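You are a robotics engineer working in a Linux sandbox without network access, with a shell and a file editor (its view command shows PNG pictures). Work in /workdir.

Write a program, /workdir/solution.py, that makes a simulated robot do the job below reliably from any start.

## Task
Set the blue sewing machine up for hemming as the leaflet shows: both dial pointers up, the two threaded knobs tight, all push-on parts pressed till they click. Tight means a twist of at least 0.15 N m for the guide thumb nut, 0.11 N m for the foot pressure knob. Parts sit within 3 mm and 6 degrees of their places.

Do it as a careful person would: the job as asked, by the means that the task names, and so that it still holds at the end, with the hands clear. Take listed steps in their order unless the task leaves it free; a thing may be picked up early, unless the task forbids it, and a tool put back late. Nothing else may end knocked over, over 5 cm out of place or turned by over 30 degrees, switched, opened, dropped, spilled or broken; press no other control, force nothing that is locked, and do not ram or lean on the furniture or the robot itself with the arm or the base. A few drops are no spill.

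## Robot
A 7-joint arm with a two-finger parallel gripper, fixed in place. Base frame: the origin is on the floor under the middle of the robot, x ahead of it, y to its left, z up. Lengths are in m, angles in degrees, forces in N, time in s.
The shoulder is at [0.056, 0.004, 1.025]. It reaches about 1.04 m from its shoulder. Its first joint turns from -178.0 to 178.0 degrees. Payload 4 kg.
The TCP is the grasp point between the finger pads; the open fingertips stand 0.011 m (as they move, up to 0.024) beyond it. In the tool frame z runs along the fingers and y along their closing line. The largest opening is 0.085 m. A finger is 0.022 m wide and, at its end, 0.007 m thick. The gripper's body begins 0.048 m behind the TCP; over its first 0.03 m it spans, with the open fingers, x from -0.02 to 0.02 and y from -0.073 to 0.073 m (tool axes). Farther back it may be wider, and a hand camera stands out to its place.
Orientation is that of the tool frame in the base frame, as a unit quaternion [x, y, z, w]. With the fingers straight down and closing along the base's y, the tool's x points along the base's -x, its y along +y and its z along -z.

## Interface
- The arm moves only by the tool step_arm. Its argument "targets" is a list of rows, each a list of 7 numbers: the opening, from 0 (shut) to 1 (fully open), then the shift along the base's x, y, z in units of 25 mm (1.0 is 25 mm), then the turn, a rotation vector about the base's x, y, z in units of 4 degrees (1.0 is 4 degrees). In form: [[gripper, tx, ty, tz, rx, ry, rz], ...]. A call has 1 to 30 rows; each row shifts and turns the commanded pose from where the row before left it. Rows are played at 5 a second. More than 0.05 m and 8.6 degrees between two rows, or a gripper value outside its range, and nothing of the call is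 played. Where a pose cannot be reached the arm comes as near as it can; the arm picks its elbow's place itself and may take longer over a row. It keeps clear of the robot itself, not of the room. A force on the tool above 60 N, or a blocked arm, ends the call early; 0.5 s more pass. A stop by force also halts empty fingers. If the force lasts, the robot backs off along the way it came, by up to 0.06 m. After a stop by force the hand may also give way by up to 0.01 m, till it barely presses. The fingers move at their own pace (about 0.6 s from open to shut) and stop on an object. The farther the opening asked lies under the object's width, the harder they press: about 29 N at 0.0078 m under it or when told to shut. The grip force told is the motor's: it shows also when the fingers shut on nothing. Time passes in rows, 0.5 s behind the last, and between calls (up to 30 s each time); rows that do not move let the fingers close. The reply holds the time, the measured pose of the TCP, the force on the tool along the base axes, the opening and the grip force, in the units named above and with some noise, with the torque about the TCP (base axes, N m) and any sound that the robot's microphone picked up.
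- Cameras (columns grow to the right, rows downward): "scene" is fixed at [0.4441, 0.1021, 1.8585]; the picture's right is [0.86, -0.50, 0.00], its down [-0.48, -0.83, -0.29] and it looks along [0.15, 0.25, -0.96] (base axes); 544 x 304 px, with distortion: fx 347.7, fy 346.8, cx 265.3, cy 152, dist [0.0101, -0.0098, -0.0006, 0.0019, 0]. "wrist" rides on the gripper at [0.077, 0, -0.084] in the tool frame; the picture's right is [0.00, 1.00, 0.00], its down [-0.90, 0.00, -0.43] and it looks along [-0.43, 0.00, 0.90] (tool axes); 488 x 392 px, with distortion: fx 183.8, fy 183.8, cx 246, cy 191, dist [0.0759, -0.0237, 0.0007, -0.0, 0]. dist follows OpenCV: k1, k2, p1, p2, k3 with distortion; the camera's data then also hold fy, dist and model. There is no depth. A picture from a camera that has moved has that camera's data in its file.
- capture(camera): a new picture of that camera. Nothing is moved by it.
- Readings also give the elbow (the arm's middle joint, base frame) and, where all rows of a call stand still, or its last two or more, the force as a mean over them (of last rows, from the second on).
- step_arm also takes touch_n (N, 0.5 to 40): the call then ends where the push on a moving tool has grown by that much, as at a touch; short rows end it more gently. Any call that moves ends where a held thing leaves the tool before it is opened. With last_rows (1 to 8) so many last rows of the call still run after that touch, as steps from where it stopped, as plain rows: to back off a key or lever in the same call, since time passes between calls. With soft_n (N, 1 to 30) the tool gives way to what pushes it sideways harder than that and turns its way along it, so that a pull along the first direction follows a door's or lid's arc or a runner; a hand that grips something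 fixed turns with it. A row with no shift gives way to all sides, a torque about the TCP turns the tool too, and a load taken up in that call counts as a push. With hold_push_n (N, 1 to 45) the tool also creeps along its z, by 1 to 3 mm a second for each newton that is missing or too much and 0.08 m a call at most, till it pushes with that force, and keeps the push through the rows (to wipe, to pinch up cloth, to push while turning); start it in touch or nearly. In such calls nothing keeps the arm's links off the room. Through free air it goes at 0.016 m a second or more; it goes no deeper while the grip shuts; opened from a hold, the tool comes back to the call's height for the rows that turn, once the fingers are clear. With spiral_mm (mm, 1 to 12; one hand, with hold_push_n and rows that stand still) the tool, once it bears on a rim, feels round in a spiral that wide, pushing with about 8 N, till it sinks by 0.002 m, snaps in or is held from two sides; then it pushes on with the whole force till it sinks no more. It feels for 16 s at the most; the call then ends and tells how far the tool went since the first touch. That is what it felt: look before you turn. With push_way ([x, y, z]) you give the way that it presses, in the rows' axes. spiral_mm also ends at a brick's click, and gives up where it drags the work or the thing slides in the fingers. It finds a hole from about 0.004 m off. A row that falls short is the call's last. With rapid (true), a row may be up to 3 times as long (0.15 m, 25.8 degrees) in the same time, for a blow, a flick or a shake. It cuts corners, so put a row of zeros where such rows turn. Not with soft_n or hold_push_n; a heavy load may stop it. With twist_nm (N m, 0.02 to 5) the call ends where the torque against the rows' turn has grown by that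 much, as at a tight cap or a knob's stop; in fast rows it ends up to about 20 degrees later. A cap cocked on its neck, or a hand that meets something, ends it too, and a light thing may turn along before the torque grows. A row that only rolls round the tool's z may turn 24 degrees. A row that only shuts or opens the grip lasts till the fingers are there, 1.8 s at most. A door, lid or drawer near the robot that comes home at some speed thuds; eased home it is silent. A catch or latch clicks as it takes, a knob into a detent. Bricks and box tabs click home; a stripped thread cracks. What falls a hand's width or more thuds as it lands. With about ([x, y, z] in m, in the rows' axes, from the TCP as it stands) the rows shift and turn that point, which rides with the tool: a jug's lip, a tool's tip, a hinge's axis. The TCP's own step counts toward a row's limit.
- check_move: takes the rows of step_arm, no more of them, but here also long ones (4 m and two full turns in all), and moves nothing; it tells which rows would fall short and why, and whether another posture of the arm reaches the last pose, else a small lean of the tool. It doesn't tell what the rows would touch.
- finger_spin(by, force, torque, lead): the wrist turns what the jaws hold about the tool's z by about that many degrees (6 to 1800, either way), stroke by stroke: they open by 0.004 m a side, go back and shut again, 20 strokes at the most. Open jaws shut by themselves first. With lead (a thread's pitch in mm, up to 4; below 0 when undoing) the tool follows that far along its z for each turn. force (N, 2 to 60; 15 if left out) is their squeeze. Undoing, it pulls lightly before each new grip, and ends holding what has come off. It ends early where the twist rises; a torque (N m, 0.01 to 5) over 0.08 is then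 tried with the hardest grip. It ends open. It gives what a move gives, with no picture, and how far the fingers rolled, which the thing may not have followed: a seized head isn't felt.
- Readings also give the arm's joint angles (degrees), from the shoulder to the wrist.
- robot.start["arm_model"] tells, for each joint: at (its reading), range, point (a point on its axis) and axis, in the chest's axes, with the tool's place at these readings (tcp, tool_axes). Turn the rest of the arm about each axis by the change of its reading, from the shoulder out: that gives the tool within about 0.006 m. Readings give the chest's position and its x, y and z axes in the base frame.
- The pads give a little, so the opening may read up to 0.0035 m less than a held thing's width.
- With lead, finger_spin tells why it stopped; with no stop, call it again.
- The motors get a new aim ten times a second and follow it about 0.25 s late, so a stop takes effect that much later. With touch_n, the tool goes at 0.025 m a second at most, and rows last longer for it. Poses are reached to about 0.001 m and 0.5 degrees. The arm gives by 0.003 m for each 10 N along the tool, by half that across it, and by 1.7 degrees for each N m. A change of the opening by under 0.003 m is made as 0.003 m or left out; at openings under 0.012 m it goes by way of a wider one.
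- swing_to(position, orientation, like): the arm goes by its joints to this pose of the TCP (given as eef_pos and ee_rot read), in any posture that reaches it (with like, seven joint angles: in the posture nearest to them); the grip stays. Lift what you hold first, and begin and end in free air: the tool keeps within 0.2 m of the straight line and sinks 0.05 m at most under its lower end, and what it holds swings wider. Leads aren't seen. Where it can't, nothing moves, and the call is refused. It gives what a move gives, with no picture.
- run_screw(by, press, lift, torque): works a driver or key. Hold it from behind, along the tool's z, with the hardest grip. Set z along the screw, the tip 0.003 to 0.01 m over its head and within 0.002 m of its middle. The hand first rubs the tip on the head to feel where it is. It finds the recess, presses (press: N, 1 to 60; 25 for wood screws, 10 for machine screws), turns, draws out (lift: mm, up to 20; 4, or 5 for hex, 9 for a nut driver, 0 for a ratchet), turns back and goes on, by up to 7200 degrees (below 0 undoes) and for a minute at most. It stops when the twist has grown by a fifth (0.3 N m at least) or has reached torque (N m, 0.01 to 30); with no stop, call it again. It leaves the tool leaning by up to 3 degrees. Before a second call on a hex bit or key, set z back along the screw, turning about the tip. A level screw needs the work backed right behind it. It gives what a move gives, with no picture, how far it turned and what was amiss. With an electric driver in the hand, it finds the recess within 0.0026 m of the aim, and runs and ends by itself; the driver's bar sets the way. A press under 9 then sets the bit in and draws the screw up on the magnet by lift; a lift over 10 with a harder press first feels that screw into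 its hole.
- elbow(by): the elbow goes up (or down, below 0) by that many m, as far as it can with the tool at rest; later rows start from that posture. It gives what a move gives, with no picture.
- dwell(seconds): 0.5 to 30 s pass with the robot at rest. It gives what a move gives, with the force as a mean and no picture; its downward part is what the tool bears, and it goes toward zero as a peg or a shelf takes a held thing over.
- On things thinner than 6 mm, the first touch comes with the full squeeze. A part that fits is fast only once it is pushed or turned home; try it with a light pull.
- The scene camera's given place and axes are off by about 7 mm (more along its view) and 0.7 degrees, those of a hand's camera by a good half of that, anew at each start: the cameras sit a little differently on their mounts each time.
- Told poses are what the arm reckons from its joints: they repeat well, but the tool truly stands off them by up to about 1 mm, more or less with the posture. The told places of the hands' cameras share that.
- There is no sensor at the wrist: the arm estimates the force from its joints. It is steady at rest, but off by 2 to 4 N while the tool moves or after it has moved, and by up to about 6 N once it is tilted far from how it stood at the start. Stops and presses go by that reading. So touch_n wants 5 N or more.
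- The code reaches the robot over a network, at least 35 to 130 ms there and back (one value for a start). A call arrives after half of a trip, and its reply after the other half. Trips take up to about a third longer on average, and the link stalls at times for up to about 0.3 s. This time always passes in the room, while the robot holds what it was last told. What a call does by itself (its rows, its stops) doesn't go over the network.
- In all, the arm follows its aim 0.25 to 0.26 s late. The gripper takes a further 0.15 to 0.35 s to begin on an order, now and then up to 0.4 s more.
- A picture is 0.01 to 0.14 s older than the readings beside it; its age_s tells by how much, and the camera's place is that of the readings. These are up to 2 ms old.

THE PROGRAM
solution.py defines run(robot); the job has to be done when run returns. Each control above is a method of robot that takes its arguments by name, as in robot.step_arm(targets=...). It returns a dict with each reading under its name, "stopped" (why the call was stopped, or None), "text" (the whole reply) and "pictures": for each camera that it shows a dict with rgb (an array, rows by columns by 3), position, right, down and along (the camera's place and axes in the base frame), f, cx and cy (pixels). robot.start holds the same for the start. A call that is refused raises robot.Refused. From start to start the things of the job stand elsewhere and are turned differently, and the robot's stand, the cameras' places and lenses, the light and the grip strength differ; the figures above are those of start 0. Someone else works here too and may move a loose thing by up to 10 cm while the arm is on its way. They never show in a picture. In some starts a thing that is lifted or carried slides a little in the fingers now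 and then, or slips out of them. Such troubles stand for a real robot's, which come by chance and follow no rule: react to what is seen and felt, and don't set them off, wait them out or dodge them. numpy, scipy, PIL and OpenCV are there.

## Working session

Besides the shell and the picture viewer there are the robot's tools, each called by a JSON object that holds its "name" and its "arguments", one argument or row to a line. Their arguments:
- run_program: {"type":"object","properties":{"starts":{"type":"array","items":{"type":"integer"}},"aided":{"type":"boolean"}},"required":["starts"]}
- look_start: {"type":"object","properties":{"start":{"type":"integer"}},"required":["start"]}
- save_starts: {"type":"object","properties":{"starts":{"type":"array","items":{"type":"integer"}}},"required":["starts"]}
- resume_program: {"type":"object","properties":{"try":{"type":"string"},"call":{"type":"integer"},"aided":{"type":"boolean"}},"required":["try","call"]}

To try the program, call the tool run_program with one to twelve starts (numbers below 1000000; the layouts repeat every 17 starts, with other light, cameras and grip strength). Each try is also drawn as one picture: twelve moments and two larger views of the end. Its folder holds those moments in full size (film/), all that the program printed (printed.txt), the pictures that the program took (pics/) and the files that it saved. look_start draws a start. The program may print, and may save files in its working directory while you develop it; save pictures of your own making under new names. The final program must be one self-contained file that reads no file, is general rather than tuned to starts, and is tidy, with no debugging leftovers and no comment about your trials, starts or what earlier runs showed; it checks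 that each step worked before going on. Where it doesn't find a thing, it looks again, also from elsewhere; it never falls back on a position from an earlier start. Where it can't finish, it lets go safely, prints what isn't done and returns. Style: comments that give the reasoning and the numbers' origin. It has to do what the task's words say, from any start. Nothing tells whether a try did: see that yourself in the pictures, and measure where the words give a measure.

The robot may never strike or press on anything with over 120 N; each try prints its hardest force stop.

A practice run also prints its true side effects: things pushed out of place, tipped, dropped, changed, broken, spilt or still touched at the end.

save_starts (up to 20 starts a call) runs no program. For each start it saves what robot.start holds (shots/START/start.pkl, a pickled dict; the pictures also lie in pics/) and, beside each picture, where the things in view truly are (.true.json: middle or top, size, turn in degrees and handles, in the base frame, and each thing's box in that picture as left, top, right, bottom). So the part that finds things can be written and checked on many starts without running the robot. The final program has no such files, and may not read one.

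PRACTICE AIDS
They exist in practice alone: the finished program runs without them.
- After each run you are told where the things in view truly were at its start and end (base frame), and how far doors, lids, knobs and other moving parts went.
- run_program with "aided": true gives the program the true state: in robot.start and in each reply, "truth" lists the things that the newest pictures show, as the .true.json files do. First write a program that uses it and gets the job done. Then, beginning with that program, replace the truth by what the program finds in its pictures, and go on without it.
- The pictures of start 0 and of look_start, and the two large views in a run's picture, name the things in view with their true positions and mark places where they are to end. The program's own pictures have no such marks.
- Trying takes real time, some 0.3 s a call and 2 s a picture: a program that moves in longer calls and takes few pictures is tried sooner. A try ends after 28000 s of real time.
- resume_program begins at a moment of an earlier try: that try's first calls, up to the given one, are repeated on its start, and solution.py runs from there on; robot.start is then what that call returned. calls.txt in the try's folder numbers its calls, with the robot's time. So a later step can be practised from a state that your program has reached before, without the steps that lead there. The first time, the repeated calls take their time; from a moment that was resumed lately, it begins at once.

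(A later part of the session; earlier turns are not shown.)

View /workdir/v/a.png

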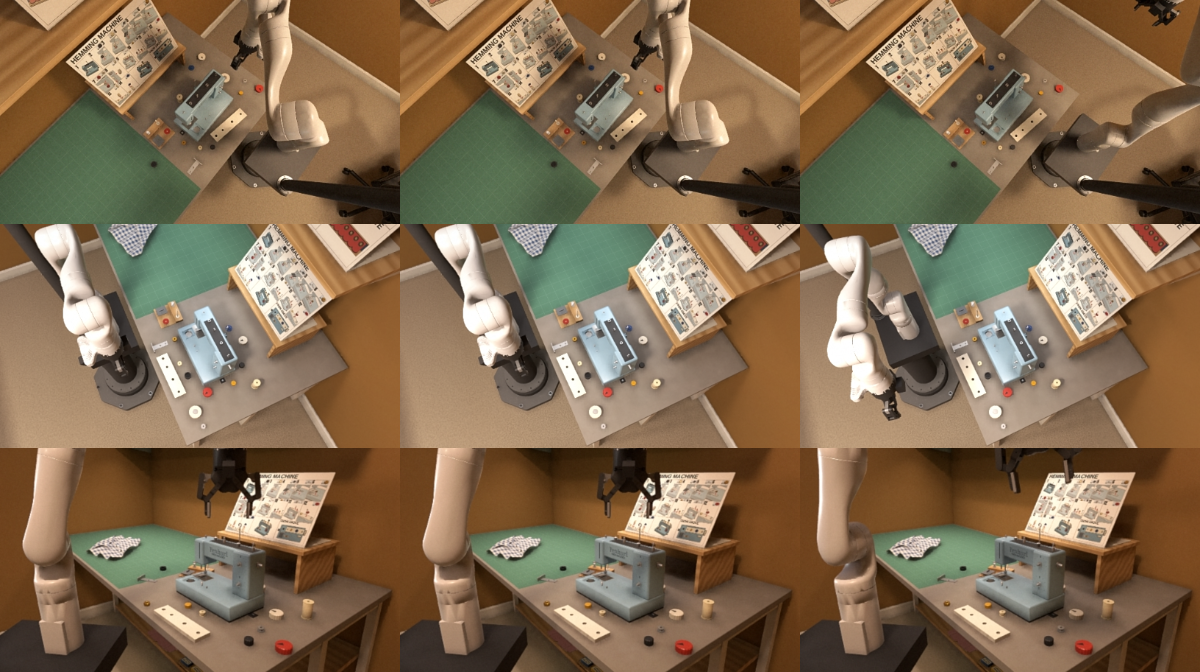

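```bash
cd /workdir; wc -l src/*; cat dev/build.sh; ls
```

```text
   262 src/a_geometry.py
    43 src/b_model.py
   251 src/c_motion.py
   224 src/d_vision.py
   240 src/e_parts.py
    72 src/f_sight.py
   143 src/f_tfinder.py
    99 src/g_plan.py
   212 src/h_lookout.py
   298 src/i_handler.py
   233 src/j_job.py
  2077 total
#!/bin/bash
# build.sh [dev tail]: concatenates src/*.py (+ a dev tail) into solution.py
cd /workdir; cat src/*.py "$@" > solution.py
dev
pics
runs
shots
solution.py
src
src_031
src_032
src_034
start0
v
```

```bash
cd /workdir; cat src/a_geometry.py src/b_model.py src/c_motion.py
```

```text
"""Set the blue sewing machine up for hemming, in the order of its leaflet.

The machine is found in the scene picture and measured with the wrist camera,
whose seat on the hand is calibrated on the way. Each part is then looked at
from close by, gripped, fitted, and checked by its click or by touch. A part
that has been moved or has slipped is sought, set upright and taken again.

Lengths are in m and angles in degrees; poses are 4 x 4 matrices in the base
frame. The sizes of the machine, the parts and the hand were measured in
calibrated pictures.
"""
from dataclasses import dataclass, field, replace

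import cv2
import numpy as np
from scipy.optimize import linear_sum_assignment
from scipy.sparse.csgraph import dijkstra
from scipy.spatial.transform import Rotation

X, Y, Z = np.eye(3)
TABLE = 0.74  # height of the table top, level with the foot of the arm


class Trouble(Exception):
    """A step did not work; it may be tried again."""


# ----------------------------------------------------------------- geometry

def unit(v):
    v = np.asarray(v, float)
    return v / np.maximum(np.linalg.norm(v, axis=-1, keepdims=True), 1e-12)


def shift(offset):
    offset = np.asarray(offset, float)
    pose = np.tile(np.eye(4), offset.shape[:-1] + (1, 1))
    pose[..., :3, 3] = offset
    return pose


def turn(axis, degrees):
    """Rotation about an axis; an array of angles gives an array of poses."""
    angle = np.radians(degrees)[..., None, None]
    skew = np.zeros((4, 4))
    skew[:3, :3] = np.cross(np.eye(3), unit(axis))
    return np.eye(4) + np.sin(angle) * skew + (1 - np.cos(angle)) * (skew @ skew)


def nudge(change):
    """The pose for a shift and a rotation vector (radians), six numbers."""
    pose = shift(change[:3])
    pose[:3, :3] = Rotation.from_rotvec(change[3:6]).as_matrix()
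    return pose


def apply(pose, points):
    points = np.asarray(points, float)
    moved = points @ np.swapaxes(pose[..., :3, :3], -1, -2)
    return moved + (pose[..., None, :3, 3] if pose.ndim > 2 and points.ndim > 1
                    else pose[..., :3, 3])


def inverse(pose):
    return np.linalg.inv(pose)


def flat_pose(x, y, z, yaw=0.0):
    return shift([x, y, z]) @ turn(Z, yaw)


def heading(vector):
    return np.degrees(np.arctan2(vector[..., 1], vector[..., 0]))


def wrap(degrees):
    return (degrees + 180) % 360 - 180


def angle_between(a, b):
    return np.degrees(np.arccos(np.clip(np.sum(unit(a) * unit(b), -1), -1, 1)))


def pointing_down(azimuth, lean):
    """The hand pointing down with its camera towards `azimuth`. It leans about
    the closing line, its back towards the camera's side if `lean` is above 0."""
    return turn(Z, azimuth) @ turn(Y, lean) @ turn(X, 180.0)


@dataclass
class Solid:
    """A box; `rounding` of its edges along z makes it a cylinder."""
    frame: np.ndarray
    half: np.ndarray
    rounding: float = 0.0

    def distance(self, points):
        beyond = np.abs((points - self.frame[:3, 3]) @ self.frame[:3, :3]) - self.half
        x, y, z = beyond[..., 0] + self.rounding, beyond[..., 1] + self.rounding, beyond[..., 2]
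        side = (np.hypot(np.maximum(x, 0), np.maximum(y, 0))
                + np.minimum(np.maximum(x, y), 0) - self.rounding)
        return (np.hypot(np.maximum(side, 0), np.maximum(z, 0))
                + np.minimum(np.maximum(side, z), 0))

    def placed(self, pose):
        return Solid(pose @ self.frame, self.half, self.rounding)

    def points(self, step=0.012):
        """A grid of points that fills the solid out to its surface."""
        ticks = [np.linspace(-h, h, int(np.ceil(2 * h / step)) + 1) for h in self.half]
        grid = np.stack(np.meshgrid(*ticks), -1).reshape(-1, 3)
        if self.rounding:
            radius = np.maximum(np.hypot(grid[:, 0], grid[:, 1]), self.rounding)
            grid[:, :2] *= (self.rounding / radius)[:, None]
        return apply(self.frame, grid)


def box(x, y, z):
    """A box from its (low, high) limits along each axis."""
    limits = np.sort(np.array([x, y, z], float))
    return Solid(shift(limits.mean(1)), (limits[:, 1] - limits[:, 0]) / 2)


def cylinder(radius, z, x=0.0, y=0.0):
    return Solid(shift([x, y, np.mean(z)]), np.array([radius, radius, (z[1] - z[0]) / 2]), radius)


def distance_to(solids, points):
    """Signed distance of each point from the nearest solid, up to 0.1 m."""
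    nearest = np.full(points.shape[:-1], 0.1)
    cloud = points.reshape(-1, 3)
    middle = (cloud.max(0) + cloud.min(0)) / 2
    spread = np.linalg.norm(cloud.max(0) - middle)
    for solid in solids:
        if solid.distance(middle) < spread + 0.1:
            nearest = np.minimum(nearest, solid.distance(points))
    return nearest


# ------------------------------------------------------------- hand and arm

OPEN = 0.085
FINGER_HALF = 0.011
CAMERA = shift([0.077, 0, -0.084]) @ turn(Y, -25.5) @ turn(Z, 90.0)


def fingertip(gap):
    """How far the fingertips stand beyond the TCP. They ride on 57 mm links,
    which gives the stated 11 mm when open and 24 mm when shut."""
    swing = np.arcsin(gap / 2 / 0.0571 - 0.096)
    return 0.011 + 0.0571 * (np.cos(swing) - 0.7627)


def fingers(gap):
    tip, inner = fingertip(gap), gap / 2
    return [box(x, (side * inner, side * (inner + thick)), z)
            for side in (-1, 1)
            for x, thick, z in (((-FINGER_HALF, FINGER_HALF), 0.007, (tip - 0.01, tip)),
                                ((-FINGER_HALF, FINGER_HALF), 0.012, (tip - 0.042, tip - 0.01)))]


def hand_body(gap):
    """The finger links, the gripper's body and the camera with its bracket."""
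    tip, inner = fingertip(gap), gap / 2
    elbow = 0.061 + 0.012 * gap / OPEN
    knuckle = inner + 0.028
    links = [box((-0.018, 0.018), (side * min(inner, 0.02 if k else 1), side * out), z)
             for side in (-1, 1)
             for k, (out, z) in enumerate((
                 (knuckle, (tip - 0.058, tip - 0.042)),
                 ((knuckle + elbow) / 2 + 0.004, (tip - 0.076, tip - 0.058)),
                 (elbow, (tip - 0.102, tip - 0.076))))]
    return links + [box((-0.02, 0.02), (-0.025, 0.025), (-0.1, -0.048)),
                    cylinder(0.038, (-0.17, -0.098)),
                    box((-0.056, -0.036), (-0.014, 0.014), (-0.12, -0.083)),
                    box((0.05, 0.097), (-0.014, 0.014), (-0.118, -0.083)),
                    box((0.036, 0.077), (-0.046, 0.046), (-0.172, -0.135))]


def cloud(solids, step=0.012):
    return np.vstack([solid.points(step) for solid in solids])


class Kinematics:
    """The arm from robot.start["arm_model"]: shoulder and wrist are nearly ball joints."""

    SWIVELS = np.arange(-60.0, 61.0, 10.0)

    def __init__(self, start):
        model, chest = start["arm_model"], np.array(start["chest position"])
        self.at, self.range = np.array(model["at"]), np.array(model["range"])
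        self.points, self.axes = np.array(model["point"]) + chest, unit(model["axis"])
        self.tool = shift(np.array(model["tcp"]) + chest)
        self.tool[:3, :3] = Rotation.from_matrix(np.array(model["tool_axes"]).T).as_matrix()
        self.shoulder = np.array([*self.points[0, :2], self.points[1, 2]])
        chain = [self.points[1], self.points[3], self.points[5], self.tool[:3, 3]]
        self.upper, self.fore, self.hand = np.linalg.norm(np.diff(chain, axis=0), axis=1)

    def forward(self, q):
        """Tool poses, joint points and joint axes for postures (n x 7)."""
        pose = np.tile(np.eye(4), (len(q), 1, 1))
        points, axes = [], []
        for joint, (point, axis) in enumerate(zip(self.points, self.axes)):
            points.append(apply(pose, point))
            axes.append(pose[:, :3, :3] @ axis)
            pose = pose @ shift(point) @ turn(axis, q[:, joint] - self.at[joint]) @ shift(-point)
        return pose @ self.tool, np.stack(points, 1), np.stack(axes, 1)

    def refine(self, q, targets, rounds=8):
        """Postures near q that come as close to the target poses as the joints allow."""
        for _ in range(rounds):
            tool, points, axes = self.forward(q)
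            spin = Rotation.from_matrix(targets[:, :3, :3] @ np.swapaxes(tool[:, :3, :3], 1, 2))
            error = np.hstack([targets[:, :3, 3] - tool[:, :3, 3], 0.3 * spin.as_rotvec()])
            rates = np.concatenate([np.cross(axes, tool[:, None, :3, 3] - points), 0.3 * axes], 2)
            normal = np.swapaxes(rates, 1, 2) @ rates + 2e-4 * np.eye(6)
            change = np.degrees(rates @ np.linalg.solve(normal, error[..., None]))[..., 0]
            change /= np.maximum(1, np.abs(change).max(1, keepdims=True) / 15)
            q = np.clip(q + change, self.range[:, 0] + 2, self.range[:, 1] - 2)
        return q

    def postures(self, targets):
        """Elbow-up postures for poses (n x 4 x 4) with their costs, in closed form:
        one for each swivel of the elbow and each side to which the wrist can bend."""
        span = targets[:, :3, 3] - self.hand * targets[:, :3, 2] - self.shoulder
        reach, along = np.linalg.norm(span, axis=1)[:, None], unit(span)
        bend = (reach ** 2 - self.upper ** 2 - self.fore ** 2) / (2 * self.upper * self.fore)
        rise = (reach ** 2 + self.upper ** 2 - self.fore ** 2) / (2 * self.upper * reach)
        rise = np.arccos(np.clip(rise, -1, 1))[..., None]
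        side = unit(np.cross(Z, along))
        swivel = np.radians(self.SWIVELS)[None, :, None]
        out = np.cos(swivel) * np.cross(along, side)[:, None] + np.sin(swivel) * side[:, None]
        upper = np.cos(rise) * along[:, None] + np.sin(rise) * out
        q1, q2 = heading(upper), angle_between(upper, Z)
        frame = turn(Z, q1) @ turn(Y, q2)
        q3 = -heading(np.einsum("nsi,nsij->nsj", span[:, None] - self.upper * upper,
                                frame[..., :3, :3]))
        q4 = np.degrees(np.arccos(np.clip(bend, -1, 1))) + 0 * q3
        frame = frame @ turn(Z, -q3) @ turn(Y, q4)
        wrist = np.swapaxes(frame[..., :3, :3], -1, -2) @ (targets @ turn(Z, 180.0))[:, None, :3, :3]
        q5, q6 = -heading(wrist[..., :, 2]), angle_between(wrist[..., :, 2], Z)
        q7 = wrap(heading(wrist[..., 2, :]) + 180)
        q = np.concatenate([np.stack([q1, q2, q3, q4, q5, q6, q7], -1),
                            np.stack([q1, q2, q3, q4, wrap(q5 + 180), -q6, wrap(q7 + 180)], -1)], 1)
        # Near the stretched elbow and the straight wrist small moves need big joint turns.
        margin = np.minimum(q - self.range[:, 0], self.range[:, 1] - q)
        margin[..., 3] = np.minimum(margin[..., 3], q[..., 3] - 12)
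        margin[..., 5] = np.minimum(margin[..., 5], np.abs(q[..., 5]) - 5)
        cost = ((np.maximum(0, 1 - margin / 20) ** 2).sum(-1) * 2
                + (np.tile(self.SWIVELS, 2) / 50) ** 2 + (q[..., 5] < 0))
        # The scene camera's pole stands behind the shoulder.
        usable = (margin.min(-1) > 4) & (np.abs(q[..., 0]) < 125) & (np.abs(q[..., 2]) < 100)
        return q, np.where(usable, cost, np.inf)

    def link_clearance(self, solids, q):
        """Room between the solids and the arm's links, which taper at the wrist."""
        points = self.forward(q)[1]
        share = np.linspace(0, 1, 7)[None, :, None]
        spine = np.concatenate([points[:, a, None] * (1 - share) + points[:, b, None] * share
                                for a, b in ((2, 3), (3, 5), (5, 6))], 1)
        radius = np.r_[np.full(14, 0.058), 0.058, 0.052, 0.046, np.full(4, 0.04)]
        return (distance_to(solids, spine) - radius).min(1)


# -------------------------------------------------------------- the machine
# Its frame: on the table under the middle of the black patch on top,
# x towards the handwheel, y towards the leaflet.

BED, TOP = 0.055, 0.205
FRONT, RIGHT = -0.0432, 0.108  # the faces of the column
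WELL, WELL_RIM = (-0.1425, -0.0785), 0.051
STUD = (-0.0705, -0.081)  # for the hem guide and its nut
KNOB_STUD = (-0.1425, -0.0027)
COVER_HOLES = (-0.092, -0.045, 0.023, 0.088)
DIAL_X, UPPER_SHAFT, LOWER_SHAFT = 0.0755, 0.1655, 0.098

MACHINE = [
    box((-0.189, 0.113), (-0.123, 0.044), (0, WELL_RIM)),  # the bed, and its rim round the recess
    box((-0.189, -0.166), (-0.123, 0.044), (0, BED)),
    box((-0.119, 0.113), (-0.123, 0.044), (0, BED)),
    box((-0.166, -0.119), (-0.123, -0.1063), (0, BED)),
    box((-0.166, -0.119), (-0.0507, 0.044), (0, BED)),
    box((-0.21, 0.134), (-0.05, -0.025), (0, 0.008)),  # the lugs that bolt it down
    box((-0.169, -0.113), (FRONT, 0.034), (0.085, TOP)),  # head
    box((-0.153, -0.132), (-0.034, 0.005), (BED, 0.085)),  # presser foot
    box((-0.113, 0.042), (-0.034, 0.034), (0.135, TOP)),  # arm
    box((0.042, RIGHT), (FRONT, 0.037), (BED, TOP)),  # column
]
FITTINGS = [
    box((-0.021, -0.003), (0.034, 0.048), (0.166, 0.274)),  # thread hook
    box((RIGHT, 0.131), (-0.009, 0.001), (UPPER_SHAFT - 0.005, UPPER_SHAFT + 0.005)),
    cylinder(0.004, (BED, 0.071), *STUD),
    cylinder(0.004, (TOP, 0.216), *KNOB_STUD),
    *(cylinder(0.006, (TOP, top), x) for x, top in zip(COVER_HOLES, (0.217, 0.225, 0.217, 0.231))),
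    *(box((DIAL_X - 0.004, DIAL_X + 0.004), (-0.058, FRONT), (z - 0.004, z + 0.004))
      for z in (UPPER_SHAFT, LOWER_SHAFT)),
]
# The leaflet, its stand and the wall, with 5 mm of play in where they stand.
FURNITURE = [
    box((-0.339, 0.135), (0.214, 0.5), (0.152, 0.171)),
    box((-0.326, -0.3), (0.22, 0.5), (0, 0.155)),
    box((0.096, 0.122), (0.22, 0.5), (0, 0.155)),
    box((-0.32, 0.114), (0, 0.335), (-0.03, 0.008)).placed(shift([0, 0.251, 0.17]) @ turn(X, 54.0)),
    box((-1.0, 1.0), (0.45, 0.8), (0, 1.2)),
]


# ------------------------------------------------------------------- motion

ROOMY = 0.022  # swing_to strays from the joints' straight line, so it needs this much room


def high_posture(bearing, roll):
    """The hand high over the table's near edge, where it can swing and turn freely."""
    return np.array([bearing, 12, 0, 72, 0, 85, roll])


class Motion:
    """Moves the arm among known solids and keeps its latest readings."""

    def __init__(self, robot):
        self.robot = robot
        self.reading = robot.start
        self.arm = Kinematics(robot.start)
        self.opening = OPEN  # the opening that is asked for
        self.load = []  # solids of the held part, in the tool frame
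        self.heard = ""

    @property
    def tool(self):
        pose = shift(self.reading["eef_pos"])
        pose[:3, :3] = Rotation.from_quat(self.reading["ee_rot"]).as_matrix()
        return pose

    @property
    def joints(self):
        return np.array(self.reading["joint angles"])

    @property
    def gap(self):
        return self.reading["finger_gap"]

    @property
    def force(self):
        return np.array(self.reading["wrist_force"])

    def call(self, control, **arguments):
        self.reading = getattr(self.robot, control)(**arguments)
        self.heard += self.reading["text"]
        return self.reading["stopped"]

    def play(self, rows, **options):
        """Play rows of (shift in m, rotation vector in degrees); tells why they stopped."""
        targets = [[self.opening / OPEN, *map(float, row[:3] / 0.025), *map(float, row[3:] / 4)]
                   for row in rows]
        for first in range(0, len(targets), 30):
            stopped = self.call("step_arm", targets=targets[first:first + 30], **options)
            if stopped:
                return stopped
        return None

    def rest(self, rows=1, **options):
        return self.play(np.zeros((rows, 6)), **options)

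    def grip(self, opening):
        opening = float(np.clip(opening, 0, OPEN))
        if opening != self.opening:
            self.opening = opening
            self.rest()

    def follow(self, poses, begin=None, **options):
        """Go through the poses, one a row. Rows count from the commanded pose, which has to be
        given as `begin` where a load has pushed the tool off it."""
        poses = np.array([self.tool if begin is None else begin, *poses])
        spins = Rotation.from_matrix(poses[1:, :3, :3] @ np.swapaxes(poses[:-1, :3, :3], 1, 2))
        rows = np.hstack([np.diff(poses[:, :3, 3], axis=0), spins.as_rotvec(degrees=True)])
        return self.play(rows, **options)

    def straight(self, target, stride=0.02, **options):
        """Go to a pose in a straight line, `stride` m a row."""
        tool = self.tool
        spin = Rotation.from_matrix(target[:3, :3] @ tool[:3, :3].T).as_rotvec(degrees=True)
        way = np.r_[target[:3, 3] - tool[:3, 3], spin]
        count = int(max(np.linalg.norm(way[:3]) / stride, np.linalg.norm(spin) / 8)) + 1
        return self.play(np.tile(way / count, (count, 1)), **options)

    def reach(self, target, within=0.0004, **options):
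        """A straight move through free air that has to arrive."""
        for _ in range(2):
            if self.miss(target) > within and self.straight(target, **options):
                raise Trouble("the hand met something on its way")
        if self.miss(target) > within + 0.003:
            raise Trouble("the hand fell short of its pose")

    def miss(self, target):
        """How far the tool is from a pose; a turn counts by its arc at 0.06 m."""
        error = inverse(target) @ self.tool
        return max(np.linalg.norm(error[:3, 3]), 0.06 * Rotation.from_matrix(error[:3, :3]).magnitude())

    def clearance(self, solids, q, points):
        tools = self.arm.forward(q)[0]
        return np.minimum(distance_to(solids, apply(tools, points)).min(1),
                          self.arm.link_clearance(solids, q))

    def rate(self, solids, ways):
        """The best posture and its cost for each way (n x k poses, joined by straight moves)."""
        q, cost = self.arm.postures(ways.reshape(-1, 4, 4))
        q, cost = q.reshape(*ways.shape[:2], -1, 7), cost.reshape(*ways.shape[:2], -1).max(1)
        cost[np.ptp(q, axis=1).max(-1) > 100] = np.inf  # a joint would pass through its end
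        for _ in range(4):
            best = cost.argmin(1)
            chosen = q[np.arange(len(q)), :, best]
            room = self.arm.link_clearance(solids, chosen.reshape(-1, 7)).reshape(len(q), -1).min(1)
            costs = np.where(room > 0.006, cost.min(1), np.inf)
            cost[room <= 0.006, best[room <= 0.006]] = np.inf
        return chosen[:, 0], costs

    def straight_ways_out(self, q):
        """Chains of postures that lead up, and back along the hand, while the arm reaches."""
        tool = self.arm.forward(q[None])[0][0]
        for way, count in ((Z, 7), (unit(Z - 2 * tool[:3, 2]), 4)):
            chain = [q]
            for step in range(1, count + 1):
                chain.append(self.arm.refine(chain[-1][None], (shift(0.05 * step * way) @ tool)[None])[0])
            yield [posture for posture in chain[1:] if posture[3] > 12]

    def winding_ways_out(self, solids, q, points):
        """Chains of small joint moves, each the best of many for height and room."""
        chance = np.random.default_rng(0)
        for liking in (1.5, 4.0):
            chain, room = [q], self.clearance(solids, q[None], points)[0]
            while len(chain) < 30 and self.arm.forward(chain[-1][None])[0][0, 2, 3] < TABLE + 0.36:
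                moves = chance.normal(size=(60, 7)) * [0.6, 1, 1, 2, 2, 2, 4] * np.clip(room / 0.007, 1, 3)
                tries = np.clip(chain[-1] + moves, self.arm.range[:, 0] + 5, self.arm.range[:, 1] - 5)
                tries[:, 3] = np.maximum(tries[:, 3], 14)
                rooms = self.clearance(solids, tries, points)
                worth = self.arm.forward(tries)[0][:, 2, 3] + liking * np.minimum(rooms, 0.03)
                for best in np.argsort(-worth)[:10]:
                    between = np.linspace(chain[-1], tries[best], 5)[1:]
                    if self.clearance(solids, between, points).min() > min(room - 0.0005, 0.005):
                        chain, room = chain + [tries[best]], rooms[best]
                        break
                else:
                    break
            yield chain[1:]

    def route(self, solids, begin, goal, points):
        """Legs (posture, posture, roomy) that lead from one posture to another by joint moves
        on which the tool's points stay clear, or None. Narrow places are left in short steps."""
        chains = []
        for ways_out in (self.straight_ways_out, lambda q: self.winding_ways_out(solids, q, points)):
            chains += [(end, chain) for end, q in enumerate((begin, goal)) for chain in ways_out(q)]
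            legs = self.shortest(solids, [begin, goal], chains, points)
            if legs:
                return legs
        return None

    def junctions(self, ends):
        """Postures in free air by which the arm may go from one end to the other."""
        return [high_posture(heading(tool[:3, 3] - self.arm.shoulder), end[6])
                for tool in self.arm.forward(ends)[0] for end in ends]

    def toll(self, q):
        """By how much more than its length a way through these postures counts."""
        return np.zeros(len(q))

    def shortest(self, solids, nodes, chains, points):
        """The shortest free way between two postures, over the chains and the junctions."""
        steps = set()
        for last, chain in chains:
            for posture in chain:
                steps |= {(last, len(nodes)), (len(nodes), last)}
                last, nodes = len(nodes), nodes + [posture]
        nodes = np.vstack(nodes + self.junctions(np.array(nodes[:2])))
        length = np.linalg.norm((nodes[:, None] - nodes) * [1, 1, 1, 1, 0.6, 0.6, 0.4], axis=2) + 15
        room = self.clearance(solids, nodes, points)
        # A quick look a third of the way from either end rules most legs out.
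        thirds = ((2 * nodes[:, None] + nodes) / 3).reshape(-1, 7)
        tolls = self.toll(thirds).reshape(length.shape)
        fare = length * (1 + (tolls + tolls.T) / 2)
        price = fare + 150 * (np.minimum.outer(room, room) < ROOMY)
        blocked = self.clearance(solids, thirds, points[::len(points) // 25]).reshape(price.shape) < 0.01
        price[blocked | blocked.T] = np.inf
        for leg in steps:
            price[leg] = fare[leg] * (1 - 10 / length[leg])
        roomy = {}
        while True:
            total, before = dijkstra(price, indices=0, return_predecessors=True)
            if not np.isfinite(total[1]):
                return None
            path = [1]
            while path[0]:
                path.insert(0, before[path[0]])
            legs = list(zip(path, path[1:]))
            unchecked = [leg for leg in legs if leg not in roomy]
            if not unchecked:
                return [(nodes[a], nodes[b], roomy[a, b]) for a, b in legs]
            a, b = unchecked[0]
            q = np.linspace(nodes[a], nodes[b], int(length[a, b] / 2.5) + 3)
            rooms = self.clearance(solids, q[::3], points[::5])
            if rooms.min() > 0.01 or (a, b) in steps:
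                rooms = self.clearance(solids, q, points)
            roomy[a, b] = rooms.min() >= ROOMY and (a, b) not in steps
            if (a, b) in steps:
                needed = min(0.002, room[a] - 0.002 if a < 2 else 1, room[b] - 0.002 if b < 2 else 1)
            else:
                needed = 0.01
                price[a, b] = fare[a, b] + (0 if roomy[a, b] else 150)
            if rooms.min() < needed:
                price[a, b] = price[b, a] = np.inf

    def travel(self, solids, target, posture):
        """Go to a pose in the given posture. False, with nothing moved, if there is no way."""
        goal = self.arm.refine(posture[None], target[None])[0]
        points = cloud(fingers(self.gap) + hand_body(self.gap) + self.load, 0.014)
        legs, pending = self.route(solids, self.joints, goal, points), []
        if legs is None:
            return False
        for a, b, roomy in legs:
            # With a load, swing_to may go a way of its own; short swings keep it near the planned one.
            stops = np.linspace(a, b, int(np.abs(b - a).max() / 35) + 2)
            for begin, end in zip(stops, stops[1:]):
                if roomy:
                    self.glide(pending)
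                    pending = []
                if not (roomy and self.swing(end)):
                    pending.append((begin, end))
        self.glide(pending)
        self.reach(target)
        return True

    def swing(self, q):
        """Go to a posture by the joints; False if the robot's own planner declines."""
        pose = self.arm.forward(q[None])[0][0]
        try:
            stopped = self.call("swing_to", position=pose[:3, 3].tolist(), like=q.tolist(),
                                orientation=Rotation.from_matrix(pose[:3, :3]).as_quat().tolist())
        except self.robot.Refused:
            return False
        if stopped:
            raise Trouble("the arm met something on its way")
        return True

    def glide(self, moves):
        """Lead the tool, row by row, along the way that these joint moves would take it."""
        poses = []
        for a, b in moves:
            fine = self.arm.forward(np.linspace(a, b, 21))[0]
            steps = np.linalg.norm(np.diff(fine[:, :3, 3], axis=0), axis=1) / 0.026
            spins = Rotation.from_matrix(fine[1:, :3, :3] @ np.swapaxes(fine[:-1, :3, :3], 1, 2))
            count = int(20 * max(steps.max(), np.degrees(spins.magnitude().max()) / 7)) + 1
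            if not poses:
                self.reach(fine[0], within=0.004)
            poses.extend(self.arm.forward(np.linspace(a, b, count + 1)[1:])[0])
        if poses and self.follow(poses):
            raise Trouble("the hand met something on its way")
```

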